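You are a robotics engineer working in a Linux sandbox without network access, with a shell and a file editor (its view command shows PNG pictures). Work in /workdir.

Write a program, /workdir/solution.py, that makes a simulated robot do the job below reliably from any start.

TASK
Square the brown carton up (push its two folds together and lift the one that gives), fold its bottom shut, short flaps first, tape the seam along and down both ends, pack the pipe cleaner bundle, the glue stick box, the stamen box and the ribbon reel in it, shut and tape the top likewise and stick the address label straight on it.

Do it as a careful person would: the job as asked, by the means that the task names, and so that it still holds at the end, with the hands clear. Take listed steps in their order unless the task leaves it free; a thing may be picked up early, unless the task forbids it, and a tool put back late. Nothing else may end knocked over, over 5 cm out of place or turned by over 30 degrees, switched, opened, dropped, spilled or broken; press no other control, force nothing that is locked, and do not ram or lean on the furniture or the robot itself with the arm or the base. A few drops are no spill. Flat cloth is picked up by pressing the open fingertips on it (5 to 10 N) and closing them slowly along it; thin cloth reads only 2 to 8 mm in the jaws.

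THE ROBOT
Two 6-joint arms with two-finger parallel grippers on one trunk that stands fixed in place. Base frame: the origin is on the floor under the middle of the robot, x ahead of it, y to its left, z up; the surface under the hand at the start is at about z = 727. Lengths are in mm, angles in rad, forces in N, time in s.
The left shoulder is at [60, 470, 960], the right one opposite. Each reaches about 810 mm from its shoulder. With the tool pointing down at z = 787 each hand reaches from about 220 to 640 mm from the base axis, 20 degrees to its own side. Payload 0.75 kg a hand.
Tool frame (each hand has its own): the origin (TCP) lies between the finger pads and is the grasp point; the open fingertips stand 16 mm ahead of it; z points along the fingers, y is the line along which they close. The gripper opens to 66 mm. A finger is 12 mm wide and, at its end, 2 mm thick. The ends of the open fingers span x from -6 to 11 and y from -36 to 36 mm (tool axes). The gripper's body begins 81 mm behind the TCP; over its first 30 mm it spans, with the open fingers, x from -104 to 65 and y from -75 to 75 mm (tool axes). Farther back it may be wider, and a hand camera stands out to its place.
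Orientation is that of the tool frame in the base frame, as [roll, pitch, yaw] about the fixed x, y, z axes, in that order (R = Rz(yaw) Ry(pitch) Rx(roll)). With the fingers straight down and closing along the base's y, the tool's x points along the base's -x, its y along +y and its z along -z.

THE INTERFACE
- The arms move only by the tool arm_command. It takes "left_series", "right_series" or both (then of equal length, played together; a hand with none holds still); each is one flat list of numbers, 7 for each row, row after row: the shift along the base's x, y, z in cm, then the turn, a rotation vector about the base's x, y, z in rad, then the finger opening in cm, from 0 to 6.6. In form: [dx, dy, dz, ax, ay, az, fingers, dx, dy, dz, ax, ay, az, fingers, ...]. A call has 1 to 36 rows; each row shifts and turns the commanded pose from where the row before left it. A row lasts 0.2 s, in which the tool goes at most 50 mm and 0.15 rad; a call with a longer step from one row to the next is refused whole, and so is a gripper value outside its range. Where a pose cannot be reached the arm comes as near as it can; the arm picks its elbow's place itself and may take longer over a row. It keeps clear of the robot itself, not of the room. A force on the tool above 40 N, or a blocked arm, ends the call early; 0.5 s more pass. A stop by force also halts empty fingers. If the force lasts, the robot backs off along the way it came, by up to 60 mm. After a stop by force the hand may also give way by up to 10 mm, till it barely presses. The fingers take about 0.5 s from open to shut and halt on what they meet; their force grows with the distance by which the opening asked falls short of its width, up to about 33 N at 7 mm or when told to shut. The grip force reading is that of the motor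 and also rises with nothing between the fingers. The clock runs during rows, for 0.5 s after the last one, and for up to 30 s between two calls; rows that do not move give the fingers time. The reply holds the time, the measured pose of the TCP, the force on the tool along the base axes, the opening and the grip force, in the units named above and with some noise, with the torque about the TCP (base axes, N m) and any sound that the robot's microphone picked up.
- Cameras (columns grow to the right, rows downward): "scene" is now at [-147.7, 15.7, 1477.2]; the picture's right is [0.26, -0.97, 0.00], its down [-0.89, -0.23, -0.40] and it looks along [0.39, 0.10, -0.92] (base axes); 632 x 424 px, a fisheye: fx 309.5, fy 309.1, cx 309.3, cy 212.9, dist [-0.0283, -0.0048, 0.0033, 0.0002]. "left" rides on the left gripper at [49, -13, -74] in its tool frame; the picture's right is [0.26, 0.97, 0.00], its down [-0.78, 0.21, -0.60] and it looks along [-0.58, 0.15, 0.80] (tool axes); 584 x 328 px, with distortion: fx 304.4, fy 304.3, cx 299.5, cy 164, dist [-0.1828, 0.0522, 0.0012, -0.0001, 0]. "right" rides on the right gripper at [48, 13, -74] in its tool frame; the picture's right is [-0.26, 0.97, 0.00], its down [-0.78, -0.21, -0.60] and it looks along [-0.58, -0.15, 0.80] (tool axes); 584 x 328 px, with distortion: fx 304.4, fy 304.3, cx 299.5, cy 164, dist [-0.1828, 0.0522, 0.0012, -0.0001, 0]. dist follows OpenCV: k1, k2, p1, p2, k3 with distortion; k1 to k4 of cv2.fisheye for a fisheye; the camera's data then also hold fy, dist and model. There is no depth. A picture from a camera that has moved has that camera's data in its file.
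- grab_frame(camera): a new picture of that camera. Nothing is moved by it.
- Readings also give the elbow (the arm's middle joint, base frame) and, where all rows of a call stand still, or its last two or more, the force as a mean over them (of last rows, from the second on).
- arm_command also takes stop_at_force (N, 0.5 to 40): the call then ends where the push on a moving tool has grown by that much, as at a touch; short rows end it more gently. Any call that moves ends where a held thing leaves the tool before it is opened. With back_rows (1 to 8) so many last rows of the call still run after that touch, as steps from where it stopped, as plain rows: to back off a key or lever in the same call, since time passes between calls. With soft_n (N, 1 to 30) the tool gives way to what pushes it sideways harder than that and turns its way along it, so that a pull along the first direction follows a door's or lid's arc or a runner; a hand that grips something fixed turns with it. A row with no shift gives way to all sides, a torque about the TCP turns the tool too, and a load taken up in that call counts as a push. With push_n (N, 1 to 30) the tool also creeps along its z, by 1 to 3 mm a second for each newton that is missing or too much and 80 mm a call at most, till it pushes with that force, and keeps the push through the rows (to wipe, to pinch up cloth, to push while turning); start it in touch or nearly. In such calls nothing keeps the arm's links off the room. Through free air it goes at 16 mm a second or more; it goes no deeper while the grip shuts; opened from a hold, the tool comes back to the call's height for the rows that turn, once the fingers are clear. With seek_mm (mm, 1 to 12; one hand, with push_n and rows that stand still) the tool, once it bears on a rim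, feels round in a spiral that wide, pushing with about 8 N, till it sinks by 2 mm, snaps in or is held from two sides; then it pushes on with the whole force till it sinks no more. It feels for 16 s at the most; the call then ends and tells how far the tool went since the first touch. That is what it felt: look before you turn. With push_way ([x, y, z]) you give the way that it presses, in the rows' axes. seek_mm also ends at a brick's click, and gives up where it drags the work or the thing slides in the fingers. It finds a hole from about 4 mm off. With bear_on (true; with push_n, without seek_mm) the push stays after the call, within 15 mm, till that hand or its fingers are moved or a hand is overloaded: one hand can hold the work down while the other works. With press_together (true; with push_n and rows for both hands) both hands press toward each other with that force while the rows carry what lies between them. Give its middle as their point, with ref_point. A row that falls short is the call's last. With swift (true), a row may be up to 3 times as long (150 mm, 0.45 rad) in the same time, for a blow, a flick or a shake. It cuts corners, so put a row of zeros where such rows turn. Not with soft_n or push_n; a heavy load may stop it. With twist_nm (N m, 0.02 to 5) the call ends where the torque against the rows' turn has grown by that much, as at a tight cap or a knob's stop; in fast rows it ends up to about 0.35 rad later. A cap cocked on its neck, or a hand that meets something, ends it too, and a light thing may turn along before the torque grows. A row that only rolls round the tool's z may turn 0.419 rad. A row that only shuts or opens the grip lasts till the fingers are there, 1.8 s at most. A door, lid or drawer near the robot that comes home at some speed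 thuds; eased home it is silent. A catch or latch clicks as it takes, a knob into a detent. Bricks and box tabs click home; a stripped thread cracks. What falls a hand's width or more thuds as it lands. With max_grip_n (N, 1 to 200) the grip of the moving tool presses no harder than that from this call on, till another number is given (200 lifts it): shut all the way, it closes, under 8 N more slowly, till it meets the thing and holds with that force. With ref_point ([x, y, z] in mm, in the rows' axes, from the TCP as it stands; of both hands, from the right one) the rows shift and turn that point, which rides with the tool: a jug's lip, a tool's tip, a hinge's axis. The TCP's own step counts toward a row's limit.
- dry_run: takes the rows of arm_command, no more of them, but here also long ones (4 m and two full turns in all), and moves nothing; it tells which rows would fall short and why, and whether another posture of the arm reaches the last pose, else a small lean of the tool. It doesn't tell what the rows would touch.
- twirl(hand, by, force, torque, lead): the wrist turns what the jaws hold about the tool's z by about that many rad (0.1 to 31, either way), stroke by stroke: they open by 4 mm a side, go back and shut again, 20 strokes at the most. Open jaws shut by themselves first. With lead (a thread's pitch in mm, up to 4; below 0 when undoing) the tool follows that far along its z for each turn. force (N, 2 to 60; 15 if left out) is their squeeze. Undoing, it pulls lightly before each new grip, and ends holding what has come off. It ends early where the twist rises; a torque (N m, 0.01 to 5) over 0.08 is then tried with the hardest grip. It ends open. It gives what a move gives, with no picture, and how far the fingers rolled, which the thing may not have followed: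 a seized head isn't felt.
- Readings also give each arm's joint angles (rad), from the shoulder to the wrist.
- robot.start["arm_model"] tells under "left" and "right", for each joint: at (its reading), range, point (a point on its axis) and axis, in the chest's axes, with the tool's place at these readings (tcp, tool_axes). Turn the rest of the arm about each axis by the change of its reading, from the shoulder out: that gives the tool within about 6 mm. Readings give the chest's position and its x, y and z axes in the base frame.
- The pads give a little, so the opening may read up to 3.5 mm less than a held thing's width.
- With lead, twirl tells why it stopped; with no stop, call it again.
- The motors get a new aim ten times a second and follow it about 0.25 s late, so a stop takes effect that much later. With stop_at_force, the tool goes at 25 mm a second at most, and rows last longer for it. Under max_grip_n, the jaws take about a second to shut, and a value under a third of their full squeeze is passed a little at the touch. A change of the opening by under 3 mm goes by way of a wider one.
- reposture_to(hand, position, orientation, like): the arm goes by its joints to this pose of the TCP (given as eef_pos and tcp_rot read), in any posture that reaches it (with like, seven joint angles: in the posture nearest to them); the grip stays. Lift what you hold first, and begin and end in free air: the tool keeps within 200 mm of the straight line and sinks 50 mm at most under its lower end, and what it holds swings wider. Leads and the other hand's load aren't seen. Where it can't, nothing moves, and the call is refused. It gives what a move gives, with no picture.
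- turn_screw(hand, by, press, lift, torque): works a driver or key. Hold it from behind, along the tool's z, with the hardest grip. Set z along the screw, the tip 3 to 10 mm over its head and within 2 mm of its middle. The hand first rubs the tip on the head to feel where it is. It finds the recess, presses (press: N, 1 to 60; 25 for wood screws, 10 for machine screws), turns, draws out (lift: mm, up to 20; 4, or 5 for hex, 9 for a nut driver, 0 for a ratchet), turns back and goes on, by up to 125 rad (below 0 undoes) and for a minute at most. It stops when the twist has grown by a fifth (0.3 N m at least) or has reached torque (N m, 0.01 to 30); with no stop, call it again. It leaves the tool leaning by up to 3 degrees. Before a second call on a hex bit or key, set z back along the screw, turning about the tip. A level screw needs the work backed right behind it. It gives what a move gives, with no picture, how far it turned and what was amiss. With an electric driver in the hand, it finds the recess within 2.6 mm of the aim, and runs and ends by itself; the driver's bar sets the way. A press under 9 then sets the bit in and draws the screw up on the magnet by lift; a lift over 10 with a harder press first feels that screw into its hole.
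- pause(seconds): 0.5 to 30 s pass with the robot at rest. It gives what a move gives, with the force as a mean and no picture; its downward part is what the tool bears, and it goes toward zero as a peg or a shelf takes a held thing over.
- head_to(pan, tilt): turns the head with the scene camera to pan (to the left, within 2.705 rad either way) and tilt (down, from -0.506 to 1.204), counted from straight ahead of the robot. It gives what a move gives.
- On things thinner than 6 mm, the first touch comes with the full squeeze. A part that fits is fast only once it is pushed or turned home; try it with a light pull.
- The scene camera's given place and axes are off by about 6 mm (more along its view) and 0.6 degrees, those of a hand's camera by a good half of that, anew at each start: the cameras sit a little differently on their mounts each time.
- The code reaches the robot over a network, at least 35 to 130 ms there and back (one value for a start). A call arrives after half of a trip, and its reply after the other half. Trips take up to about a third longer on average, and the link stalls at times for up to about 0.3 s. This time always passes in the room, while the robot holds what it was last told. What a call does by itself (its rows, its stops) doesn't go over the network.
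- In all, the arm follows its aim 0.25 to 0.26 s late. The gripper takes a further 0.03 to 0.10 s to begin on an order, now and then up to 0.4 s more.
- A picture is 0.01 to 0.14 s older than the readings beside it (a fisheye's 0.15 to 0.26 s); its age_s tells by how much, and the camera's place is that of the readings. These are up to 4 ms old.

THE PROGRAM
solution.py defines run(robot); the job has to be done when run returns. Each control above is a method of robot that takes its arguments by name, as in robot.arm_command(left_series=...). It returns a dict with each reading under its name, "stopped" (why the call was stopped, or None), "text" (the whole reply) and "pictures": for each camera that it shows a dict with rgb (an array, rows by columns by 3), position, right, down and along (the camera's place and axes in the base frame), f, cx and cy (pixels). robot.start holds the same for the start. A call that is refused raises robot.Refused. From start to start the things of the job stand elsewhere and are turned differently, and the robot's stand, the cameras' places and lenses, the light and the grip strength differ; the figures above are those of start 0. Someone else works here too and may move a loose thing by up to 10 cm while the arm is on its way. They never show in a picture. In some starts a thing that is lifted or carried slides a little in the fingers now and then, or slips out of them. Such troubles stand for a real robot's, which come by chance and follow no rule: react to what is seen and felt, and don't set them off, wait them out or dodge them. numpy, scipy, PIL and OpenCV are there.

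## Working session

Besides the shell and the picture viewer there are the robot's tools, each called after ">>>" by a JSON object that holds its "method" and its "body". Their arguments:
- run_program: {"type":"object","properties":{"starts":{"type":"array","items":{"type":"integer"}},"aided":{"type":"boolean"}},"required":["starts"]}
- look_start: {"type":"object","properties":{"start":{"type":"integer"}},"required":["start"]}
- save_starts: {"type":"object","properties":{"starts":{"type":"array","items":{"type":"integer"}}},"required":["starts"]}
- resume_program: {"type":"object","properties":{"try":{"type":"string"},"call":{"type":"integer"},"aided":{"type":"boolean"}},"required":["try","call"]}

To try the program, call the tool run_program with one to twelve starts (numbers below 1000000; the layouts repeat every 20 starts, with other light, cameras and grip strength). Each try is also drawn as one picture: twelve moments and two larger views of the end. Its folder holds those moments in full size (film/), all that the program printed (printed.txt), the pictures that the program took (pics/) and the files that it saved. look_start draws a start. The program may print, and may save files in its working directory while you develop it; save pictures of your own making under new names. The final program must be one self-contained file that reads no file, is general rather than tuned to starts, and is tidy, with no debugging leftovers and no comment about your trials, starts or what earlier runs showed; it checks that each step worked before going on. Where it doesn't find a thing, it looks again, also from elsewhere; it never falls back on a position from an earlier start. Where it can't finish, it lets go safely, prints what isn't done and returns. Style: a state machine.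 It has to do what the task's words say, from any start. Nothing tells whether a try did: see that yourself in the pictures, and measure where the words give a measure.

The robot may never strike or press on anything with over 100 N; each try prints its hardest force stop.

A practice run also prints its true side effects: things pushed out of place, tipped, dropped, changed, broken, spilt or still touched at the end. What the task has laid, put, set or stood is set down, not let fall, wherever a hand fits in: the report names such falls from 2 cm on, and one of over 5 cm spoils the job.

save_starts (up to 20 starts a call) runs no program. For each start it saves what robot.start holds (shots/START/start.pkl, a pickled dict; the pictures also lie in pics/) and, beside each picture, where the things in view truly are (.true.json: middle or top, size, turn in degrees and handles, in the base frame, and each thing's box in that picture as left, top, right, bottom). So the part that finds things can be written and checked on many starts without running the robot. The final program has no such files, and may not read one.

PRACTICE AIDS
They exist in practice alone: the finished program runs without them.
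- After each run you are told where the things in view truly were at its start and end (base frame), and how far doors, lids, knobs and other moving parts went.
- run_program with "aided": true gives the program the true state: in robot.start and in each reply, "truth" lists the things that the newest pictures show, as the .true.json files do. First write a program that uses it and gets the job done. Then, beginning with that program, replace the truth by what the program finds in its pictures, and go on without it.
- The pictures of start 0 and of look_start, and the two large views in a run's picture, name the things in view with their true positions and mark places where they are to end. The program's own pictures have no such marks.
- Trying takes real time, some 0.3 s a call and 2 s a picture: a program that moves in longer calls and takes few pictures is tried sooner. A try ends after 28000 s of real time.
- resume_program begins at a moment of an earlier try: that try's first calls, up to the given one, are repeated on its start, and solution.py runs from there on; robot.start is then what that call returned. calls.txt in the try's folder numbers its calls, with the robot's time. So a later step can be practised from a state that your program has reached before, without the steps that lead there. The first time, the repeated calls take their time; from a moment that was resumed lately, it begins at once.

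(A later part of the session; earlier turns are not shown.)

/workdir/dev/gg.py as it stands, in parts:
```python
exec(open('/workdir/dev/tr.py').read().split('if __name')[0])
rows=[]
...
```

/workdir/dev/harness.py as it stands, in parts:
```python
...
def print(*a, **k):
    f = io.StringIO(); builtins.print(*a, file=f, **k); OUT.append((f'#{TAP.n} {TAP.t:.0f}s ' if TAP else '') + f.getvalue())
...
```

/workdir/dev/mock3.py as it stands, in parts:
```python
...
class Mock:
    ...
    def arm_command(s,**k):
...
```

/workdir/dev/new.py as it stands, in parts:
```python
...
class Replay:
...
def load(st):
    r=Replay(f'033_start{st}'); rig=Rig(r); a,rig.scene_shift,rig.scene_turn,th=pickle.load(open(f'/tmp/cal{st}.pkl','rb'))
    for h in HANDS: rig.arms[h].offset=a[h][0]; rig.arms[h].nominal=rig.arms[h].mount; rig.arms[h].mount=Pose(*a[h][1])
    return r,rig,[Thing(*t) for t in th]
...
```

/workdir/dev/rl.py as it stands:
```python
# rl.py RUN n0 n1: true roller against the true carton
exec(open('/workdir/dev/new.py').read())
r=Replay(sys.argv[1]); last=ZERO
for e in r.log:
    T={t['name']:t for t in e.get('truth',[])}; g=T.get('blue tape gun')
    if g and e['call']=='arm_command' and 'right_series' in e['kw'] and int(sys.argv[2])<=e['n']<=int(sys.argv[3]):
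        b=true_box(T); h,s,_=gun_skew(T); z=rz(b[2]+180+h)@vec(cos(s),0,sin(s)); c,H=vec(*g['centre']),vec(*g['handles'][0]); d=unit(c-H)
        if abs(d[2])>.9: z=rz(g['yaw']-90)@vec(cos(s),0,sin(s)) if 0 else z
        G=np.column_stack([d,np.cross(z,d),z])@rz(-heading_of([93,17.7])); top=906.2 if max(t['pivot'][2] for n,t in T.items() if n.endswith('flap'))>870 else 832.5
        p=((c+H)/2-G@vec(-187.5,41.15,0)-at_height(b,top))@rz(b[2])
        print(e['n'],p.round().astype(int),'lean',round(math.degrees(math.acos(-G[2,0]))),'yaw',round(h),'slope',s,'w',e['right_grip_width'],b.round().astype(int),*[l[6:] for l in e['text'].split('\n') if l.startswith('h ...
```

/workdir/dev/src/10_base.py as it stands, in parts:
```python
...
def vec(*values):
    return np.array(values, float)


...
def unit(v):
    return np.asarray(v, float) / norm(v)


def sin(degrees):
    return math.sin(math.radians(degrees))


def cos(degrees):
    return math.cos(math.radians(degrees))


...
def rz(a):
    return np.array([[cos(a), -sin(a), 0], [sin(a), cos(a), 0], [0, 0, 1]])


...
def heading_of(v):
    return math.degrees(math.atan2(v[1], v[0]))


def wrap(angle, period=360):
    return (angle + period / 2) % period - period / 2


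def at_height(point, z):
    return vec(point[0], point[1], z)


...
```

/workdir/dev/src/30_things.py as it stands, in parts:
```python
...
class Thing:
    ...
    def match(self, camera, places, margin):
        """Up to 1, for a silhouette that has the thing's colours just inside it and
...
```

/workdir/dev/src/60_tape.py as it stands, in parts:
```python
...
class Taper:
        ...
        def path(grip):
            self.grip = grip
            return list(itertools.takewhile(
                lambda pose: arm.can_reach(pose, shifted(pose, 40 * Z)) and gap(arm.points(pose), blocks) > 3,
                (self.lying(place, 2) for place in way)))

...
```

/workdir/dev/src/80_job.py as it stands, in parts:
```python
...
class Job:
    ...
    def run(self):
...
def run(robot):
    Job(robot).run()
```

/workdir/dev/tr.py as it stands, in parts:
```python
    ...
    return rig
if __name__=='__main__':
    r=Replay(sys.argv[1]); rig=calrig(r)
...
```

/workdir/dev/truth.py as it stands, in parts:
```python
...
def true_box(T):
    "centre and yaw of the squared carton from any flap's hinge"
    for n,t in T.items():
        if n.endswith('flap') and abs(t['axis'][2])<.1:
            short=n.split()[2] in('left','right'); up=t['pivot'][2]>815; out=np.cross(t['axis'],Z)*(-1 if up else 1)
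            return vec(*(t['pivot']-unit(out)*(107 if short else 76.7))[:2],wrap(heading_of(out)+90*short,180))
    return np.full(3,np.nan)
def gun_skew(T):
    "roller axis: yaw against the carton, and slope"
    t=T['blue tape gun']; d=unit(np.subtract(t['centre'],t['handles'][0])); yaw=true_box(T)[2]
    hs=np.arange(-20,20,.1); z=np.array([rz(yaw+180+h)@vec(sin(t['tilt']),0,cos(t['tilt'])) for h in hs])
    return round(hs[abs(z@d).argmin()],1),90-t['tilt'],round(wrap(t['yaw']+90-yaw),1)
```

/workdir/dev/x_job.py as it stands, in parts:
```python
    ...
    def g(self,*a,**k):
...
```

```bash
cd /workdir/dev; cat bld; cat x_job.py; cat x_exp.py; cat raw.py | head -40
```

```text
#!/usr/bin/env python3
# bld [stop=STATE] [from=RUN:STATE[:k]] [extra files]
import sys,glob,pickle,zlib,base64
D='/workdir/dev/'; s=''.join(open(f).read() for f in sorted(glob.glob(D+'src/*.py')))
if 'final' not in sys.argv:
    s+=''.join(open(D+f).read() for f in ['harness.py','truth.py','x_job.py']+[a for a in sys.argv[1:] if a.endswith('.py')])
for a in sys.argv[1:]:
    if a.startswith(('fails=','tmax=','roll=')): s+='\n'+a.upper()+'\n'
    if a.startswith('stop='): s+=f'\nSTOP={a[5:]!r}\n'
    if a.startswith('from='):
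        run,state,*k=a[5:].split(':'); d=sorted(glob.glob(f'/workdir/runs/{run}'))[0]
        n,_,blob=[m for m in pickle.load(open(d+'/marks.pkl','rb')) if m[1]==state][int(k[0]) if k else 0]
        s+=f'\nN0={n}\nBLOB={base64.b64encode(zlib.compress(blob))!r}\n'; print('resume',d.split('/')[-1],n)
open('/workdir/solution.py','w').write(s)
def carton_line(T):
    o=[]
    for n,t in T.items():
        if n.startswith('brown carton') and 'now' in t and t['n']>=TAP.n-1 and ('flap' in n and abs(t['now'])>1.5 or 'wall' in n and 'back' not in n): o.append(''.join(w[0] for w in n.split()[2:])+f"={t['now']:.0f}")
    return ' '.join(sorted(o))
def fresh(): return {n:t for n,t in TAP.T.items() if t['n']>=TAP.n-1}
def watch(cls,name,after=None,before=None):
    f=getattr(cls,name)
    def g(self,*a,**k):
        if before: before(self,*a,**k)
        r=None
        try: r=f(self,*a,**k); return r
        finally:
            if after:
                try: after(self,r,*a,**k)
                except Exception as e: 
                    if TAP.T: print('watch',name,repr(e))
    setattr(cls,name,g)
def snap(job):
    rig=job.rig; keep=rig.robot,rig.reply; rig.robot=rig.reply=None
    def plain(v):
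        if isinstance(v,(Job,Rig,Arm,Bench,Thing,Carton)): return ('obj',type(v).__name__,{k:plain(x) for k,x in v.__dict__.items() if not(k in('rig','bench') and not isinstance(v,Job)) and not hasattr(x,'bench')})
        if isinstance(v,tuple) and hasattr(v,'_fields'): return ('nt',type(v).__name__,[plain(x) for x in v])
        if type(v) is dict: return {k:plain(x) for k,x in v.items()}
        if type(v) is list: return [plain(x) for x in v]
        return v
    d=plain(job); d[2]['_sub']={k:{a:plain(b) for a,b in x.__dict__.items() if a not in('rig','bench')} for k,x in job.__dict__.items() if hasattr(x,'bench')}
    rig.robot,rig.reply=keep; TAP.marks.append((TAP.n,job.state,pickle.dumps(d)))
def restore(tap,blob):
    def live(v):
        if isinstance(v,tuple) and v[:1]==('obj',): o=object.__new__(globals()[v[1]]); o.__dict__.update({k:live(x) for k,x in v[2].items()}); return o
        if isinstance(v,tuple) and v[:1]==('nt',): return globals()[v[1]](*map(live,v[2]))
        if type(v) is dict: return {k:live(x) for k,x in v.items()}
        if type(v) is list: return [live(x) for x in v]
        return v
    old=live(pickle.loads(blob)); old.rig.robot=tap; old.rig.take(tap.start if 'left_eef_pos' in tap.start else tap.pause(seconds=.5))
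    keep=Rig; globals()['Rig']=lambda r:old.rig; job=Job(tap); globals()['Rig']=keep
    job.bench.__dict__.update(old.__dict__.pop('bench').__dict__)
    for t in job.bench.things.values(): t.tipped=getattr(t,'tipped',False); t.shape=Thing(t.name,tipped=t.tipped).shape
    for k,d in old.__dict__.pop('_sub').items(): getattr(job,k).__dict__.update(d)
    job.__dict__.update(old.__dict__); return job
F0=[0]
class Halt(BaseException): pass
def main(tap):
    states=[n for n,f in Job.__dict__.items() if callable(f) and f.__code__.co_argcount==1 and n not in('run','let_go','report','see_carton') and n[0]!='_']
    def enter(job,*a):
        snap(job)
        if job.state==globals().get('STOP') or sum(job.failures.values())>=globals().get('FAILS',99)+F0[0] or TAP.t>globals().get('TMAX',2500): raise Halt
    for n in states: watch(Job,n,lambda job,r,n=n:print('==',n,'->',r,carton_line(TAP.T)),enter)
    def spotted(b,r,name,cams,search=None):
        e=perr(TAP.T,b.things[name]) if r and TAP.T else ZERO
        if not r or search or abs(e).max()>(7 if TAP.n>45 else 25): print('  spot',name,r,len(cams),*([e,round(b.things[name].score,2)] if r else []))
    watch(Bench,'spot',spotted)
    def fitted(c,r,*a,**k):
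        if not isinstance(c,Tube): print('  fit',c.place,'err',c.place-true_box(fresh()),round(c.score,2),[int(a) for a in c.flaps.values()])
    watch(Carton,'fit',fitted)
    watch(Bench,'see_tube',lambda b,r:print('  tube',b.carton.place,b.carton.angle,round(b.carton.score,2)))
    watch(Bench,'see_flat',lambda b,r,c:print('  flat',r,'err',r-true_place(TAP.T,'flat carton')))
    watch(Folder,'drag',lambda f,r,place,side,shift:print('  drag',place,side,shift[:2],'plan',dragged(place,side,shift),'got',true_place(TAP.T,'flat carton') if TAP.T else ''))
    watch(Handler,'pick',lambda h,r,name,g:print('  pick',name,g.hand,g.pose.p,h.rig.width(g.hand)))
    watch(Handler,'put',lambda h,r,hand,pose:print('  put',pose.p))
    def rolled(rig,r,paths,**k):
        if 'right' in paths and sys._getframe(2).f_code.co_name in('roll','see_roller') and rig.arms['right'].loaded:
            c=job.bench.carton; own,true=((p-c.at(0,0,CARD/2))@c.R for p in true_gun(job.taper))
            print('  roller',own,'true',true,'miss',rig.miss('right')@c.R,'F',(vec(*rig.reply['right_contact_force'])@c.R).round(),'box',true_box(fresh())-c.place)
    if globals().get('ROLL'): watch(Rig,'move',rolled)
    watch(Taper,'see_roller',lambda t,r:print('  grip',t.grip.p-GUN_GRIP.p,np.degrees(rotvec(t.grip.R@GUN_GRIP.R.T))[1].round(1)))
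    def packed(h,r,names):
        c=h.bench.carton
        print('  packed',r,*[(n[:4],(vec(*t['centre'])-at_height(c.top,MAT))@c.R,round(t['yaw']-c.place[2]),t['tilt']) for n,t in fresh().items() if n in ITEMS and norm(vec(*t['centre'])-c.middle)<130])
    watch(Handler,'see_packed',packed)
    watch(Labeller,'see_label',lambda l,r:print('  label',r,{k:v for k,v in TAP.T.get('address label',{}).items() if k in('centre','yaw','tilt','foot_top_z')},l.bench.carton.place))
    if 'extra' in globals(): extra()
    job=restore(tap,zlib.decompress(base64.b64decode(BLOB))) if 'BLOB' in globals() else Job(tap)
    F0[0]=sum(job.failures.values())
    try: job.run()
    except Halt: pass
def true_gun(taper):
    t=TAP.T.get('blue tape gun'); P=taper.rig.arms['right'].pose(); G=P.R@taper.grip.R.T; own=P.p-G@taper.grip.p
    if not t or t['n']<TAP.n: return own,own*np.nan
    c,h=np.array(t['centre']),np.array(t['handles'][0]); G=rotmat(np.cross(G@unit([93,17.7,0]),unit(c-h)))@G
    return own,(c+h)/2-G@vec(-187.5,41.15,0)
def extra():
    watch(Taper,'press',lambda t,r,*a:print('   twist',np.degrees(rotvec(GUN_GRIP.R.T@t.grip.R)).round(1),a))
    f=Taper.tape
    def g(self): self.hold(GUN_GRIP); f(self)
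    Taper.tape=g
# raw.py CHUNK RUN:n0:n1 ... : solution that replays logged calls in pieces (picked by start time)
import sys,pickle
D={}
for a in sys.argv[2:]:
    run,n0,n1=a.split(':'); log=pickle.load(open(f'/workdir/runs/{run}/log.pkl','rb'))
    t=[e['t'] for e in log if e['n']<=int(n0) and 't' in e][-1]
    D[t]=[e['kw'] for e in log if int(n0)<e['n']<=int(n1) and e['call']=='arm_command']
open('/workdir/solution.py','w').write('import numpy as np\n'+open('/workdir/dev/harness.py').read()+f'''
D={D!r}; C={7*int(sys.argv[1])}
def main(robot):
    for kw in D[min(D,key=lambda t:abs(t-robot.start['t']))]:
        for i in range(0,max(len(v) for k,v in kw.items() if 'series' in k),C):
            robot.arm_command(**{{k:v[i:i+C] if 'series' in k else v for k,v in kw.items()}})
''')
```

```bash
cd /workdir/dev; python3 raw.py 1 062_start46:173:177; head -c 600 /workdir/runs/062_start46/calls.txt; sed -n 172,179p /workdir/runs/062_start46/calls.txt | cut -c1-150; cat harness.py
```

```text
1 1.7 s head_to
2 5.4 s arm_command
3 5.5 s grab_frame
4 14.2 s arm_command
5 14.4 s grab_frame
6 14.6 s grab_frame
7 18.7 s arm_command
8 18.8 s grab_frame
9 19.0 s grab_frame
10 22.3 s arm_command
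11 22.5 s grab_frame
12 22.7 s grab_frame
13 28.3 s arm_command
14 28.4 s grab_frame
15 28.6 s grab_frame
16 33.0 s arm_command
17 33.2 s grab_frame
18 33.4 s grab_frame
19 37.3 s arm_command
20 37.4 s grab_frame
21 37.6 s grab_frame
22 41.8 s arm_command
23 41.9 s grab_frame
24 42.1 s grab_frame
25 46.4 s arm_command
26 46.5 s grab_frame
27 46.7 s grab_frame
28 55.1 s arm_command
29 55.3 s grab_fr172 420.6 s arm_command
173 421.9 s arm_command
174 423.5 s arm_command
175 426.3 s arm_command
176 428.3 s arm_command
177 431.7 s arm_command
178 433.9 s arm_command
179 435.6 s arm_command


# ---- dev harness
import sys, pickle, builtins, io, time, base64, zlib, traceback
np.set_printoptions(precision=1, suppress=True, linewidth=200)
OUT = []
TAP = None
def print(*a, **k):
    f = io.StringIO(); builtins.print(*a, file=f, **k); OUT.append((f'#{TAP.n} {TAP.t:.0f}s ' if TAP else '') + f.getvalue())
class Tap:
    def __init__(s, robot, n=0):
        s.r = robot; s.start = robot.start; s.Refused = robot.Refused; s.n = n; s.log = []; s.T = {}; s.t = 0; s.marks = []
        s.note('start', {}, robot.start)
    def note(s, name, kw, r):
        s.t = r.get('t', s.t)
        for t in r.get('truth', []): s.T[t['name']] = dict(t, n=s.n)
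        e = {k: v for k, v in r.items() if k != 'pictures'}
        e.update(n=s.n, call=name, kw=kw, pics={c: {k: v for k, v in P.items() if k != 'rgb'} for c, P in (r.get('pictures') or {}).items()})
        s.log.append(e)
        extra = [l for l in r.get('text', '').split('\n') if l.startswith('heard')]
        if name == 'arm_command' and (extra or r['stopped']): print('  TEXT', extra, r['stopped'] or '')
    def __getattr__(s, name):
        def call(**kw):
            r = getattr(s.r, name)(**kw); s.n += 1; s.note(name, kw, r); return r
        return call
def run(robot):
    global TAP
    TAP = Tap(robot, globals().get('N0', 0))
    try: main(TAP)
    except Exception: print(traceback.format_exc()[-1500:])
    finally:
        pickle.dump(TAP.log, open('log.pkl', 'wb')); pickle.dump(TAP.marks, open('marks.pkl', 'wb')); open('out.txt', 'w').write(''.join(OUT))
```

>>> {"method": "resume_program", "body": {"try": "062_start46", "call": 173, "aided": true}}

```text
start 46: the program ran to its end; ended at 452 s after 36 calls; force stops 0; side effects: post carton back bottom is still touched; post carton front bottom is still touched; post gun is still touched; picture: runs/063_start46/film.png
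truly, at the start (base frame, mm): brown carton middle [446.0, -249.0, 729.0], turned -96.0 degrees; pipe cleaner bundle middle [337.0, -72.0, 737.0], turned -166.0 degrees; brown carton inside top [402.0, -244.0, 805.0], turned -96.0 degrees; glue stick box middle [398.0, 50.0, 734.0], turned -78.0 degrees; stamen box middle [310.0, 91.0, 739.0], turned -92.0 degrees; ribbon reel middle [302.0, 16.0, 737.0], turned 155.0 degrees; address label middle [468.0, 52.0, 800.0], turned -90.0 degrees; brown carton left bottom flap middle [365.0, -210.0, 735.0], turned to 0.0 degrees (shut 90.0, open 0.0); brown carton front bottom flap middle [358.0, -239.0, 729.0], turned to 0.0 degrees (shut 90.0, open 0.0); brown carton left wall middle [449.0, -219.0, 735.0], turned to 2.0 degrees (shut 90.0, open 0.0); brown carton back bottom flap middle [341.0, -388.0, 738.0], turned to 0.0 degrees (shut 90.0, open 0.0); label feeder middle [506.0, 52.0, 762.0], turned -90.0 degrees; brown carton back wall middle [429.0, -398.0, 738.0], turned to 178.0 degrees (shut 90.0, open 0.0); brown carton left top flap middle [534.0, -229.0, 735.0], turned to 0.0 degrees (shut 90.0, open 0.0); brown carton front top flap middle [534.0, -259.0, 729.0], turned to 0.0 degrees (shut 90.0, open 0.0); brown carton back top flap middle [517.0, -408.0, 738.0], turned to 0.0 degrees (shut 90.0, open 0.0)
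truly, at the end (base frame, mm): brown carton middle [310.0, -260.0, 853.0], turned -44.0 degrees; pipe cleaner bundle middle [544.0, 170.0, 737.0], turned 180.0 degrees; brown carton inside top [363.0, -205.0, 898.0], turned -44.0 degrees; glue stick box middle [398.0, 50.0, 734.0], turned -78.0 degrees; stamen box middle [310.0, 91.0, 739.0], turned -92.0 degrees; ribbon reel middle [302.0, 16.0, 737.0], turned 155.0 degrees; address label middle [468.0, 52.0, 800.0], turned -90.0 degrees; brown carton left bottom flap middle [314.0, -160.0, 900.0], turned to 90.0 degrees (shut 90.0, open 0.0); blue tape gun middle [373.0, -234.0, 1065.0], turned -46.0 degrees; brown carton left wall middle [288.0, -133.0, 853.0], turned to 87.5 degrees (shut 90.0, open 0.0); brown carton front bottom flap middle [336.0, -233.0, 904.0], turned to 90.3 degrees (shut 90.0, open 0.0); brown carton back bottom flap middle [394.0, -181.0, 904.0], turned to 90.3 degrees (shut 90.0, open 0.0); brown carton left top flap middle [288.0, -133.0, 768.0], turned to 0.0 degrees (shut 90.0, open 0.0); brown carton front top flap middle [310.0, -260.0, 765.0], turned to 0.5 degrees (shut 90.0, open 0.0); label feeder middle [506.0, 52.0, 762.0], turned -90.0 degrees
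truly, parts that move: brown carton left bottom flap turns from 90 (shut) to 0 (open) degrees: 0 at the start, 0 to 130.1 on the way, 90 at the end; brown carton front bottom flap turns from 90 (shut) to 0 (open) degrees: 0 at the start, -0.2 to 90.3 on the way, 90.3 at the end; brown carton left wall turns from 90 (shut) to 0 (open) degrees: 2 at the start, 2 to 135 on the way, 87.5 at the end; brown carton back bottom flap turns from 90 (shut) to 0 (open) degrees: 0 at the start, -0.9 to 90.3 on the way, 90.3 at the end; brown carton back wall turns from 90 (shut) to 0 (open) degrees: 178 at the start, 45 to 178 on the way, 92.5 at the end; brown carton left top flap turns from 90 (shut) to 0 (open) degrees: 0 at the start, 0 to 0 on the way, 0 at the end; brown carton front top flap turns from 90 (shut) to 0 (open) degrees: 0 at the start, -0.7 to 1.7 on the way, 0.5 at the end; brown carton back top flap turns from 90 (shut) to 0 (open) degrees: 0 at the start, -0.4 to 3.9 on the way, 0.1 at the end
```

```bash
cd /workdir/dev; python3 rl.py 063_start46 0 999 | cut -d' ' -f1-30 | sed 's/lean.*w 21.8//' ; python3 - <<'E'
import pickle
L=pickle.load(open('/workdir/runs/063_start46/log.pkl','rb'))
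print([ (e['n'],round(e['right_contact_force'][2])) for e in L])
E
```

```text
1 [   2 -120   -3]  [ 362 -210   44]
2 [   2 -121   -2]  [ 362 -210   44]
3 [   2 -119   -1]  [ 362 -210   44]
4 [   2 -120    0]  [ 362 -210   44]
5 [   2 -122    1]  [ 362 -210   44]
6 [   4 -123    6]  [ 362 -210   44]
7 [   0 -125   10]  [ 362 -210   44]
8 [   2 -122   16]  [ 362 -210   44]
9 [   1 -123   21]  [ 362 -210   44]
10 [  -2 -124   25]  [ 362 -210   44]
11 [  -1 -119   23]  [ 362 -210   44]
12 [   0 -111   22]  [ 362 -210   44]
13 [   0 -105   22]  [ 362 -210   44]
14 [  0 -97  21]  [ 362 -210   44]
15 [  0 -91  22]  [ 362 -210   44]
16 [ -1 -84  23]  [ 362 -210   44]
17 [ -2 -83  19]  [ 362 -210   44]
18 [ -2 -84  18]  [ 362 -210   44]
19 [ -3 -82  15]  [ 362 -210   44]
20 [ -4 -82  13]  [ 362 -210   44]  rip
21 [ -7 -82  12]  [ 362 -210   44]
22 [ -7 -84  12]  [ 362 -210   44]
23 [ -7 -84  12]  [ 362 -210   44]
24 [ -7 -82  13]  [ 362 -210   44]
25 [ -9 -77  12]  [ 362 -210   44]
26 [ -8 -72  12]  [ 362 -210   44]
27 [ -8 -63  12]  [ 362 -210   44]
28 [ -7 -58  12]  [ 362 -210   44]
29 [ -7 -47  12]  [ 362 -210   44]
30 [ -8 -40  13]  [ 362 -210   44]
31 [ -8 -35  12]  [ 362 -210   44]
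32 [ -8 -24  12]  [ 362 -210   44]  snap, rip
33 [ -8 -20  12]  [ 362 -210   44]
34 [ -8 -12  13]  [ 362 -210   44]  rip
35 [-8 -5 12]  [ 362 -210   44]
36 [-9  1 12]  [ 362 -210   44]
[(0, -7), (1, -7), (2, -6), (3, -5), (4, -7), (5, -7), (6, -8), (7, -7), (8, -7), (9, -8), (10, -6), (11, -3), (12, -1), (13, -3), (14, -2), (15, -2), (16, -2), (17, -4), (18, -2), (19, -3), (20, 0), (21, 4), (22, 5), (23, 7), (24, 2), (25, 5), (26, 4), (27, 4), (28, 4), (29, 5), (30, 5), (31, 5), (32, 4), (33, 5), (34, 6), (35, 5), (36, 4)]
```

```bash
cd /workdir/dev; cat > tt.py <<'E'
import subprocess
exec(open('/workdir/dev/tr.py').read().split('if __name')[0])
import re
rows=[]
for d in sorted(sum((glob.glob('/workdir/runs/'+g) for g in sys.argv[1:]),[])):
    b=os.path.basename(d); c=f'/tmp/rl_{b}.txt'
    if not os.path.exists(c): open(c,'w').write(subprocess.run(['python3','rl.py',b,'0','999'],capture_output=True,text=True).stdout)
    P=[]
    for l in open(c).read().splitlines():
        m=re.match(r'(\d+) \[\s*(\S+)\s+(\S+)\s+(\S+?)\] lean (\S+) yaw (\S+) slope (\S+) w (\S+).*\](.*)',l)
        if m: P.append((*map(int,m.groups()[:7]),float(m[8]),m[9].replace(' ','').replace('rip','r').replace(',','').replace('snap','S')))
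    k=0
    for a,p,q,s,t in zip(P,P[1:],P[2:],P[3:],P[4:]):
        if -105<p[2]<-65 and -20<q[2]<20 and q[3]<20: k+=1; rows.append((q[1],p[1],b.replace('_start','/')[1:]+'.'+str(k),'sl',p[6],q[6],'2nd',s[1],t[1],f'{p[8]}/{q[8]}/{s[8]}/{t[8]}'))
for row in sorted(rows): print(*row,end=' | ')
E
timeout 560 python3 tt.py '060_*' '061_*' '062_*'
```

```text
-14 -11 61/39.2 sl 0 1 2nd -4 -4 r/r/rr/rrr | -11 -10 60/29.2 sl 0 1 2nd 3 3 r/rrr/rr/rr | -11 -10 60/35.1 sl -1 -1 2nd -3 -3 r/rr/rr/rrr | -11 -10 61/27.2 sl -1 0 2nd 3 7 /rr/rr/rr | -10 -11 62/44.2 sl 0 0 2nd 2 1 r/rr/rr/rrr | -9 -12 60/35.2 sl 0 0 2nd 1 2 r/rr/r/rrr | -9 -10 61/37.2 sl -1 -1 2nd 1 1 r/rr/rr/rr | -8 -11 62/40.2 sl 0 0 2nd 4 1 r/rr/r/rrr | -8 -8 61/38.2 sl -1 -1 2nd 6 2 r/rr/rr/rrr | -8 -6 60/20.2 sl -1 0 2nd 5 4 r/rr/rr/rr | -8 -5 62/46.1 sl -1 0 2nd -1 -1 /Sr//S | -8 -2 61/25.1 sl -1 0 2nd 4 3 r/rr/r/rrr | -7 -11 62/49.2 sl 0 0 2nd 5 3 r/rr/rr/rr | -7 -8 60/26.2 sl -2 -2 2nd 2 0 r/rr/rr/rr | -7 -5 61/36.2 sl -3 -2 2nd -3 -3 r/rr/rr/rrr | -7 -3 60/30.1 sl -1 0 2nd 1 1 r/rr/rr/rrr | -7 -2 62/43.1 sl -1 0 2nd 0 0 r/rr/r/rrr | -7 -1 60/28.2 sl -3 -1 2nd -3 -1 r/rr/r/rrr | -6 -10 62/42.2 sl -1 -1 2nd 4 4 r/rr/rr/rr | -6 -8 62/40.1 sl 0 0 2nd 2 1 r/rrr/rr/rr | -6 -7 60/34.2 sl -2 -2 2nd 3 4 r/rr/rrr/rr | -6 -6 60/23.2 sl -1 -1 2nd 2 4 r/rr/rr/rr | -6 0 62/46.2 sl -1 0 2nd 5 0 r/rr/r/rrr | -6 1 60/37.1 sl -1 0 2nd 2 2 r/rr/rr/rrr | -5 -8 62/22.2 sl -1 -1 2nd 4 5 r/rr/rr/rr | -5 -6 62/33.1 sl 0 0 2nd 4 2 /rr/rr/rrr | -5 -6 62/53.2 sl -1 -1 2nd 1 3 r/rr/rr/rr | -5 -5 62/22.1 sl 0 0 2nd 1 2 r/rr/rr/rr | -5 -2 61/39.1 sl -1 -1 2nd -1 -1 r/rr/rr/rr | -4 -7 62/33.2 sl -1 -1 2nd 4 4 r/rr/rr/rr | -4 -6 61/25.2 sl -2 -2 2nd 4 1 r/rr/rr/rr | -4 -5 60/26.1 sl -1 -1 2nd 5 2 r/rr/r/rrr | -4 1 62/43.2 sl -3 -3 2nd -3 -3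 r/rr/r/rr | -3 -2 62/49.1 sl 0 0 2nd 1 -1 r/rr/r/rrr | -3 -1 60/1.2 sl -4 -4 2nd 2 0 r/rr/rr/rrr | -3 2 60/20.1 sl -2 -1 2nd 0 -5 r/rr/r/rrr | -3 9 61/37.1 sl -4 -3 2nd -6 -5 r/rr/rr/rr | -2 -7 60/38.1 sl 1 0 2nd 3 3 /Sr//S | -2 -3 61/30.2 sl -2 -2 2nd -1 0 r/rr/rr/rr | -2 -2 62/42.1 sl -1 -1 2nd -2 0 r/rr/rr/rrr | -2 -1 60/23.1 sl -1 -1 2nd 2 2 r/rr/rr/rr | -1 1 61/27.1 sl -1 -1 2nd 3 0 r/rr/rr/rrr | -1 2 62/44.1 sl -3 -3 2nd 0 1 r/rr/rrr/rr | 0 0 61/38.1 sl 0 0 2nd -2 -1 r/rr/rr/rrr | 0 8 60/1.1 sl -5 -5 2nd -1 -3 r/rr/rr/rr | 1 1 60/29.1 sl 0 0 2nd 1 1 r/rr/rr/rr | 1 1 60/38.2 sl -1 -1 2nd 6 7 r/rr/rr/rrr | 1 2 60/34.1 sl -4 -3 2nd 6 5 r/rr/rrr/rrr | 2 4 62/53.1 sl -1 -1 2nd 5 5 r/rr/r/rrr | 3 11 61/30.1 sl -4 -3 2nd 1 -1 r/rr/rr/rrr | 3 15 60/28.1 sl -5 -3 2nd 0 1 r/rrr/rr/rr | 4 5 62/48.1 sl -5 -4 2nd 3 1 r/rr/rr/rrr | 4 10 62/48.2 sl -6 -5 2nd 4 1 r/rr/rrr/rr | 5 8 61/36.1 sl -4 -4 2nd 3 0 r/rr/rr/rr | 
```

```bash
cd /workdir/dev; grep -n -B3 -A1 'rip' /tmp/rl_062_start42.txt | sed 's/yaw.*\]//' | head -32
```

```text
48-214 [   4 -120  -52] lean 14 
49-215 [   3 -119  -52] lean 14 
50-216 [   5 -121  -53] lean 15 
51:217 [   2 -119  -38] lean 14   rip
52-218 [   4 -119  -23] lean 15 
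53:219 [   4 -118   -6] lean 14   rip
54-220 [   7 -124    0] lean 15 
55-221 [  5 -87  24] lean 10 
56:222 [ -2 -88  13] lean 10   rip
57:223 [-2  0 12] lean 10   rip, rip
58:229 [-2 55 12] lean 24   rip, rip
59:230 [ 0 97 11] lean 39   rip, rip, rip
60-231 [ -4 101  11] lean 44 
61-232 [ -1 126  12] lean 54 
62-233 [ -2 125  -8] lean 59 
63:234 [ -1 125 -14] lean 58   rip
64-235 [  1 124 -16] lean 57 
65-236 [ -2 124 -16] lean 56 
66-237 [ -2 125 -18] lean 55 
67-238 [ -4 125 -18] lean 55 
68:239 [ -7 125 -28] lean 56   rip
69-240 [ -7 125 -41] lean 56 
70:241 [ -5 124 -53] lean 57   rip
71-242 [ -9 130 -54] lean 31   snap
--
122-458 [  -8 -121  -51] lean 16 
123-459 [  -8 -121  -51] lean 16 
124-460 [  -8 -121  -51] lean 16 
125:461 [  -6 -120  -38] lean 16   rip
126-462 [  -5 -119  -21] lean 15 
127:463 [  -5 -119   -4] lean 15   rip
128-464 [  -4 -122    1] lean 16 
```

```bash
cd /workdir/dev; python3 raw.py 1 062_start42:216:230
```

```text
(no output)
```

>>> {"method": "resume_program", "body": {"try": "062_start42", "call": 216, "aided": true}}

```text
start 42: the program ran to its end; ended at 630 s after 105 calls; force stops 0; side effects: post carton back bottom is still touched; post gun is still touched; picture: runs/064_start42/film.png
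truly, at the start (base frame, mm): brown carton middle [412.0, -217.0, 729.0], turned -116.0 degrees; pipe cleaner bundle middle [299.0, -30.0, 737.0], turned -2.0 degrees; brown carton inside top [372.0, -197.0, 805.0], turned -116.0 degrees; glue stick box middle [226.0, 39.0, 734.0], turned 4.0 degrees; stamen box middle [236.0, -129.0, 741.0], turned 90.0 degrees; ribbon reel middle [265.0, 121.0, 737.0], turned -143.0 degrees; address label middle [478.0, 71.0, 800.0], turned -79.0 degrees; label feeder middle [516.0, 78.0, 762.0], turned -79.0 degrees; brown carton back wall middle [346.0, -352.0, 738.0], turned to 178.0 degrees (shut 90.0, open 0.0); brown carton left bottom flap middle [349.0, -153.0, 735.0], turned to 0.0 degrees (shut 90.0, open 0.0); brown carton back bottom flap middle [266.0, -312.0, 738.0], turned to 0.0 degrees (shut 90.0, open 0.0); brown carton left wall middle [425.0, -190.0, 735.0], turned to 2.0 degrees (shut 90.0, open 0.0); brown carton back top flap middle [426.0, -391.0, 738.0], turned to 0.0 degrees (shut 90.0, open 0.0); brown carton front bottom flap middle [332.0, -178.0, 729.0], turned to 0.0 degrees (shut 90.0, open 0.0); brown carton front top flap middle [492.0, -256.0, 729.0], turned to 0.0 degrees (shut 90.0, open 0.0); brown carton left top flap middle [501.0, -227.0, 735.0], turned to 0.0 degrees (shut 90.0, open 0.0)
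truly, at the end (base frame, mm): brown carton middle [302.0, -260.0, 853.0], turned -43.0 degrees; pipe cleaner bundle middle [356.0, 87.0, 737.0], turned 45.0 degrees; glue stick box middle [217.0, 45.0, 734.0], turned 9.0 degrees; stamen box middle [296.0, -516.0, 739.0], turned 90.0 degrees; ribbon reel middle [265.0, 121.0, 737.0], turned -143.0 degrees; address label middle [478.0, 71.0, 800.0], turned -79.0 degrees; brown carton back bottom flap middle [386.0, -180.0, 904.0], turned to 90.3 degrees (shut 90.0, open 0.0); blue tape gun middle [256.0, -107.0, 1059.0], turned -45.0 degrees; brown carton left bottom flap middle [306.0, -160.0, 900.0], turned to 90.0 degrees (shut 90.0, open 0.0); brown carton front bottom flap middle [328.0, -232.0, 904.0], turned to 90.3 degrees (shut 90.0, open 0.0); brown carton left wall middle [279.0, -133.0, 853.0], turned to 87.4 degrees (shut 90.0, open 0.0); brown carton left top flap middle [279.0, -133.0, 768.0], turned to 0.0 degrees (shut 90.0, open 0.0); brown carton front top flap middle [303.0, -260.0, 765.0], turned to 0.6 degrees (shut 90.0, open 0.0); label feeder middle [516.0, 78.0, 762.0], turned -79.0 degrees; carton leaflet middle [718.0, -178.0, 858.0], turned -87.0 degrees
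truly, parts that move: brown carton back wall turns from 90 (shut) to 0 (open) degrees: 178 at the start, 45 to 178 on the way, 92.6 at the end; brown carton left bottom flap turns from 90 (shut) to 0 (open) degrees: 0 at the start, 0 to 129.9 on the way, 90 at the end; brown carton back bottom flap turns from 90 (shut) to 0 (open) degrees: 0 at the start, -1.3 to 90.3 on the way, 90.3 at the end; brown carton left wall turns from 90 (shut) to 0 (open) degrees: 2 at the start, 2 to 135 on the way, 87.4 at the end; brown carton back top flap turns from 90 (shut) to 0 (open) degrees: 0 at the start, -1 to 4 on the way, 0.2 at the end; brown carton front bottom flap turns from 90 (shut) to 0 (open) degrees: 0 at the start, -0.3 to 90.3 on the way, 90.3 at the end; brown carton front top flap turns from 90 (shut) to 0 (open) degrees: 0 at the start, -0.5 to 1.9 on the way, 0.6 at the end; brown carton left top flap turns from 90 (shut) to 0 (open) degrees: 0 at the start, 0 to 0 on the way, 0 at the end
```

```bash
cd /workdir/dev; python3 rl.py 064_start42 0 999 | sed 's/lean.*\]//; s/^[0-9]* //; s/  */ /g' | tr '\n' ' '; python3 - <<'E'
import pickle
L=pickle.load(open('/workdir/runs/064_start42/log.pkl','rb'))
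print(set(t['name'] for e in L for t in e.get('truth',[])))
E
```

```text
[ 2 -119 -50] rip [ 2 -119 -46]  [ 2 -119 -39] rip [ 3 -119 -34]  [ 4 -120 -28]  [ 4 -119 -23]  [ 4 -119 -17] rip [ 5 -119 -11]  [ 4 -119 -6]  [ 8 -118 -4]  [ 8 -119 -2]  [ 8 -119 -1]  [ 7 -119 0]  [ 7 -125 1]  [ 6 -127 6]  [ 6 -125 12]  [ 5 -126 16]  [ 5 -126 20]  [ 5 -126 23]  [ 6 -120 23]  [ 7 -115 24]  [ 5 -108 24]  [ 7 -102 24]  [ 6 -95 24]  [ 6 -88 23]  [ 6 -88 21]  [ 5 -87 19]  [ -1 -88 17]  [ -1 -86 15]  [ -2 -88 13]  [ -2 -86 13] rip [ -3 -87 13]  [ -3 -86 12]  [ -3 -78 13] rip [ -3 -72 12]  [ -3 -65 12] rip [ -3 -56 13]  [ -4 -52 12]  [ -2 -43 13] rip [ -3 -36 13]  [ -3 -29 13] rip [ -3 -22 13]  [ -3 -15 13]  [-3 -7 13] rip [-3 2 12]  [-11 12 13] rip [-8 14 12]  [-10 15 12]  [-9 16 12]  [-7 22 12]  [-5 25 12] rip [-4 31 12]  [-3 31 12]  [-2 36 12]  [-2 43 12]  [-2 46 11] rip [-1 49 12]  [ 0 54 12]  [-2 58 12]  [-1 58 12]  [ 1 62 12] rip [ 1 64 12]  [ 1 66 12]  [ 1 68 12]  [ 1 72 11]  [ 0 73 11]  [-1 76 11]  [ 2 79 12] rip [ 1 82 11]  [ 1 85 12]  [ 0 87 12]  [ 0 90 11]  [ 1 93 11]  [ 0 96 12] rip {'pipe cleaner bundle', 'brown carton back wall', 'glue stick box', 'brown carton front bottom flap', 'brown carton back bottom flap', 'brown carton left bottom flap', 'brown carton left wall', 'brown carton', 'brown carton front top flap', 'ribbon reel', 'blue tape gun', 'brown carton left top flap', 'address label', 'stamen box', 'brown carton inside', 'brown carton back top flap'}
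```

```bash
cd /workdir/dev; cat > raw2.py <<'E'
# raw2.py RUN n0 n1 nmod dx dy dz : replay, with a shift (base mm) before call nmod, which runs row by row
import sys,pickle
run,n0,n1,nm,*d=sys.argv[1:]; log=pickle.load(open(f'/workdir/runs/{run}/log.pkl','rb'))
K=[(e['n'],e['kw']) for e in log if int(n0)<e['n']<=int(n1) and e['call']=='arm_command']
open('/workdir/solution.py','w').write('import numpy as np\n'+open('/workdir/dev/harness.py').read()+f'''
K={K!r}
def main(robot):
    for n,kw in K:
        if n!={nm}: robot.arm_command(**kw); continue
        robot.arm_command(right_series={[float(v)/10 for v in d]}+[0,0,0,0])
        for i in range(0,len(kw['right_series']),7): robot.arm_command(right_series=kw['right_series'][i:i+7])
''')
E
python3 raw2.py 062_start46 173 177 177 5 5 0
```

```text
(no output)
```

>>> {"method": "resume_program", "body": {"try": "062_start46", "call": 173, "aided": true}}

```text
start 46: the program ran to its end; ended at 440 s after 17 calls; force stops 0; side effects: post carton back bottom is still touched; post carton front bottom is still touched; post gun is still touched; picture: runs/065_start46/film.png
truly, at the start (base frame, mm): brown carton middle [446.0, -249.0, 729.0], turned -96.0 degrees; pipe cleaner bundle middle [337.0, -72.0, 737.0], turned -166.0 degrees; brown carton inside top [402.0, -244.0, 805.0], turned -96.0 degrees; glue stick box middle [398.0, 50.0, 734.0], turned -78.0 degrees; stamen box middle [310.0, 91.0, 739.0], turned -92.0 degrees; ribbon reel middle [302.0, 16.0, 737.0], turned 155.0 degrees; address label middle [468.0, 52.0, 800.0], turned -90.0 degrees; brown carton left bottom flap middle [365.0, -210.0, 735.0], turned to 0.0 degrees (shut 90.0, open 0.0); brown carton front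 bottom flap middle [358.0, -239.0, 729.0], turned to 0.0 degrees (shut 90.0, open 0.0); brown carton left wall middle [449.0, -219.0, 735.0], turned to 2.0 degrees (shut 90.0, open 0.0); brown carton back bottom flap middle [341.0, -388.0, 738.0], turned to 0.0 degrees (shut 90.0, open 0.0); label feeder middle [506.0, 52.0, 762.0], turned -90.0 degrees; brown carton back wall middle [429.0, -398.0, 738.0], turned to 178.0 degrees (shut 90.0, open 0.0); brown carton left top flap middle [534.0, -229.0, 735.0], turned to 0.0 degrees (shut 90.0, open 0.0); brown carton front top flap middle [534.0, -259.0, 729.0], turned to 0.0 degrees (shut 90.0, open 0.0); brown carton back top flap middle [517.0, -408.0, 738.0], turned to 0.0 degrees (shut 90.0, open 0.0)
truly, at the end (base frame, mm): brown carton middle [310.0, -260.0, 853.0], turned -44.0 degrees; pipe cleaner bundle middle [544.0, 170.0, 737.0], turned 180.0 degrees; brown carton inside top [363.0, -205.0, 898.0], turned -44.0 degrees; glue stick box middle [398.0, 50.0, 734.0], turned -78.0 degrees; stamen box middle [310.0, 91.0, 739.0], turned -92.0 degrees; ribbon reel middle [302.0, 16.0, 737.0], turned 155.0 degrees; address label middle [468.0, 52.0, 800.0], turned -90.0 degrees; brown carton left bottom flap middle [314.0, -160.0, 900.0], turned to 90.0 degrees (shut 90.0, open 0.0); blue tape gun middle [379.0, -227.0, 1065.0], turned -51.0 degrees; brown carton left wall middle [288.0, -133.0, 853.0], turned to 87.5 degrees (shut 90.0, open 0.0); brown carton front bottom flap middle [336.0, -233.0, 904.0], turned to 90.3 degrees (shut 90.0, open 0.0); brown carton back bottom flap middle [394.0, -181.0, 904.0], turned to 90.3 degrees (shut 90.0, open 0.0); brown carton back wall middle [420.0, -154.0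, 853.0], turned to 92.4 degrees (shut 90.0, open 0.0); brown carton right bottom flap middle [416.0, -253.0, 900.0], turned to 90.0 degrees (shut 90.0, open 0.0); brown carton left top flap middle [288.0, -133.0, 768.0], turned to 0.0 degrees (shut 90.0, open 0.0); brown carton front top flap middle [310.0, -260.0, 765.0], turned to 0.4 degrees (shut 90.0, open 0.0)
truly, parts that move: brown carton left bottom flap turns from 90 (shut) to 0 (open) degrees: 0 at the start, 0 to 90 on the way, 90 at the end; brown carton front bottom flap turns from 90 (shut) to 0 (open) degrees: 0 at the start, 0 to 90.3 on the way, 90.3 at the end; brown carton left wall turns from 90 (shut) to 0 (open) degrees: 2 at the start, 2 to 87.5 on the way, 87.5 at the end; brown carton back bottom flap turns from 90 (shut) to 0 (open) degrees: 0 at the start, 0 to 90.3 on the way, 90.3 at the end; brown carton back wall turns from 90 (shut) to 0 (open) degrees: 178 at the start, 92.4 to 178 on the way, 92.4 at the end; brown carton left top flap turns from 90 (shut) to 0 (open) degrees: 0 at the start, 0 to 0 on the way, 0 at the end; brown carton front top flap turns from 90 (shut) to 0 (open) degrees: 0 at the start, 0 to 0.5 on the way, 0.4 at the end; brown carton back top flap turns from 90 (shut) to 0 (open) degrees: 0 at the start, 0 to 0 on the way, 0 at the end
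```

```bash
cd /workdir/dev; python3 rl.py 065_start46 0 999 | sed 's/lean.*\]//; s/^[0-9]* //; s/  */ /g' | tr '\n' ' '; python3 raw2.py 062_start46 173 177 177 0 0 -4
```

```text
[ 2 -122 1]  [ -2 -82 23]  [ -8 -84 12]  [ -6 -84 12]  [ -6 -81 12]  [ -5 -79 12]  [ -5 -69 13] rip [ -4 -64 12]  [ -4 -54 12]  [ -4 -45 12] rip [ -4 -41 12]  [ -3 -34 12]  [ -2 -25 12] rip [ -2 -20 12]  [ -2 -11 12] rip [-2 -4 12]  [-3 3 12]  
```

```bash
cd /workdir/dev; grep -n -A12 'def true_box' truth.py; grep -n -A8 'def gun_skew' *.py | head -12; cat > tx.py <<'E'
# roller's true offset from the seam in each phase of taping
exec(open('/workdir/dev/new.py').read())
import os
out={1:[],0:[]}
for d in sorted(sum((glob.glob('/workdir/runs/'+g) for g in sys.argv[1:]),[])):
    r=Replay(os.path.basename(d)); P=[]; C=None
    for e in r.log:
        T={t['name']:t for t in e.get('truth',[])}; g=T.get('blue tape gun'); C=T.get('brown carton',C)
        if g and g['centre'][2]>850 and e['call']=='arm_command' and 'right_series' in e['kw']:
            b=true_box(T); h,s,_=gun_skew(T); z=rz(b[2]+180+h)@vec(cos(s),0,sin(s)); c,H=vec(*g['centre']),vec(*g['handles'][0]); u=unit(c-H)
            G=np.column_stack([u,np.cross(z,u),z])@rz(-heading_of([93,17.7])); bottom=C['centre'][2]>820
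            yaw=44+wrap(C['yaw']+90-44,180); p=(c+H)/2-G@vec(-187.5,41.15,0)
            q=(p-at_height(b,906.2 if bottom else 832.5))@rz(b[2]); x=((p-vec(*C['centre']))@rz(yaw))[0]; x-=76.3*np.sign(x)
            P.append((x,q[1],q[2],bottom,yaw-b[2],'snap' in e['text']))
    for i in range(4,len(P)-14):
        p,q=P[i:i+2]
        if -105<p[1]<-65 and -20<q[1]<20 and q[2]<20:
            last=[t[0] for t in P[i+4:i+16] if t[1]>110 and t[2]<-20][:3]+[np.nan]*3
            out[p[3]].append([P[i-5][0],P[i-3][0],p[0],q[0],*([np.nan]*4 if q[5] else [P[i+2][0],P[i+3][0],last[0],last[2]]),p[4]])
            if q[5]: print('torn',d[-11:],np.round(out[p[3]][-1]))
np.set_printoptions(precision=1,suppress=True)
print('wall-38 wall-6 top-85 top0 top50 top95 wall-25 wall-53 dyaw')
for k,v in out.items():
    v=np.array(v); print('bottom' if k else 'top',len(v)); [print('  ',f.__name__,f(v,0)) for f in (np.nanmean,np.nanstd,np.nanmin,np.nanmax)]
E
python3 tx.py '060_*' '061_*' '062_*'
```

```text
11:def true_box(T):
12-    "centre and yaw of the squared carton from any flap's hinge"
13-    for n,t in T.items():
14-        if n.endswith('flap') and abs(t['axis'][2])<.1:
15-            short=n.split()[2] in('left','right'); up=t['pivot'][2]>815; out=np.cross(t['axis'],Z)*(-1 if up else 1)
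16-            return vec(*(t['pivot']-unit(out)*(107 if short else 76.7))[:2],wrap(heading_of(out)+90*short,180))
17-    return np.full(3,np.nan)
18-def gun_skew(T):
19-    "roller axis: yaw against the carton, and slope"
20-    t=T['blue tape gun']; d=unit(np.subtract(t['centre'],t['handles'][0])); yaw=true_box(T)[2]
21-    hs=np.arange(-20,20,.1); z=np.array([rz(yaw+180+h)@vec(sin(t['tilt']),0,cos(t['tilt'])) for h in hs])
22-    return round(hs[abs(z@d).argmin()],1),90-t['tilt'],round(wrap(t['yaw']+90-yaw),1)
truth.py:18:def gun_skew(T):
truth.py-19-    "roller axis: yaw against the carton, and slope"
truth.py-20-    t=T['blue tape gun']; d=unit(np.subtract(t['centre'],t['handles'][0])); yaw=true_box(T)[2]
truth.py-21-    hs=np.arange(-20,20,.1); z=np.array([rz(yaw+180+h)@vec(sin(t['tilt']),0,cos(t['tilt'])) for h in hs])
truth.py-22-    return round(hs[abs(z@d).argmin()],1),90-t['tilt'],round(wrap(t['yaw']+90-yaw),1)
torn 060_start38 [ -8.  -5. -15.  -6.  nan  nan  nan  nan   2.]
torn 062_start46 [-10.  -6. -12. -12.  nan  nan  nan  nan   2.]
wall-38 wall-6 top-85 top0 top50 top95 wall-25 wall-53 dyaw
bottom 35
   nanmean [-2.4  0.8 -5.  -5.3  2.   1.4 -3.8 -4.4  1.7]
   nanstd [3.8 4.  5.4 3.8 3.  3.1 2.8 3.1 1. ]
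   nanmin [-10.8  -6.3 -15.3 -12.   -5.2  -4.5  -9.2 -11.3  -0.6]
   nanmax [3.9 7.2 7.2 3.9 6.6 8.6 3.6 2.2 3.2]
top 29
   nanmean [-3.4 -0.3 -6.3 -6.7  1.7  1.  -3.3 -4.5 -0.4]
   nanstd [3.4 3.7 4.5 3.3 2.6 2.5 3.  2.6 0.4]
   nanmin [ -9.1  -8.7 -12.1 -14.2  -4.4  -4.2  -8.2  -9.6  -1. ]
   nanmax [4.1 7.7 8.9 4.  5.3 5.8 6.3 1.  0.4]
```

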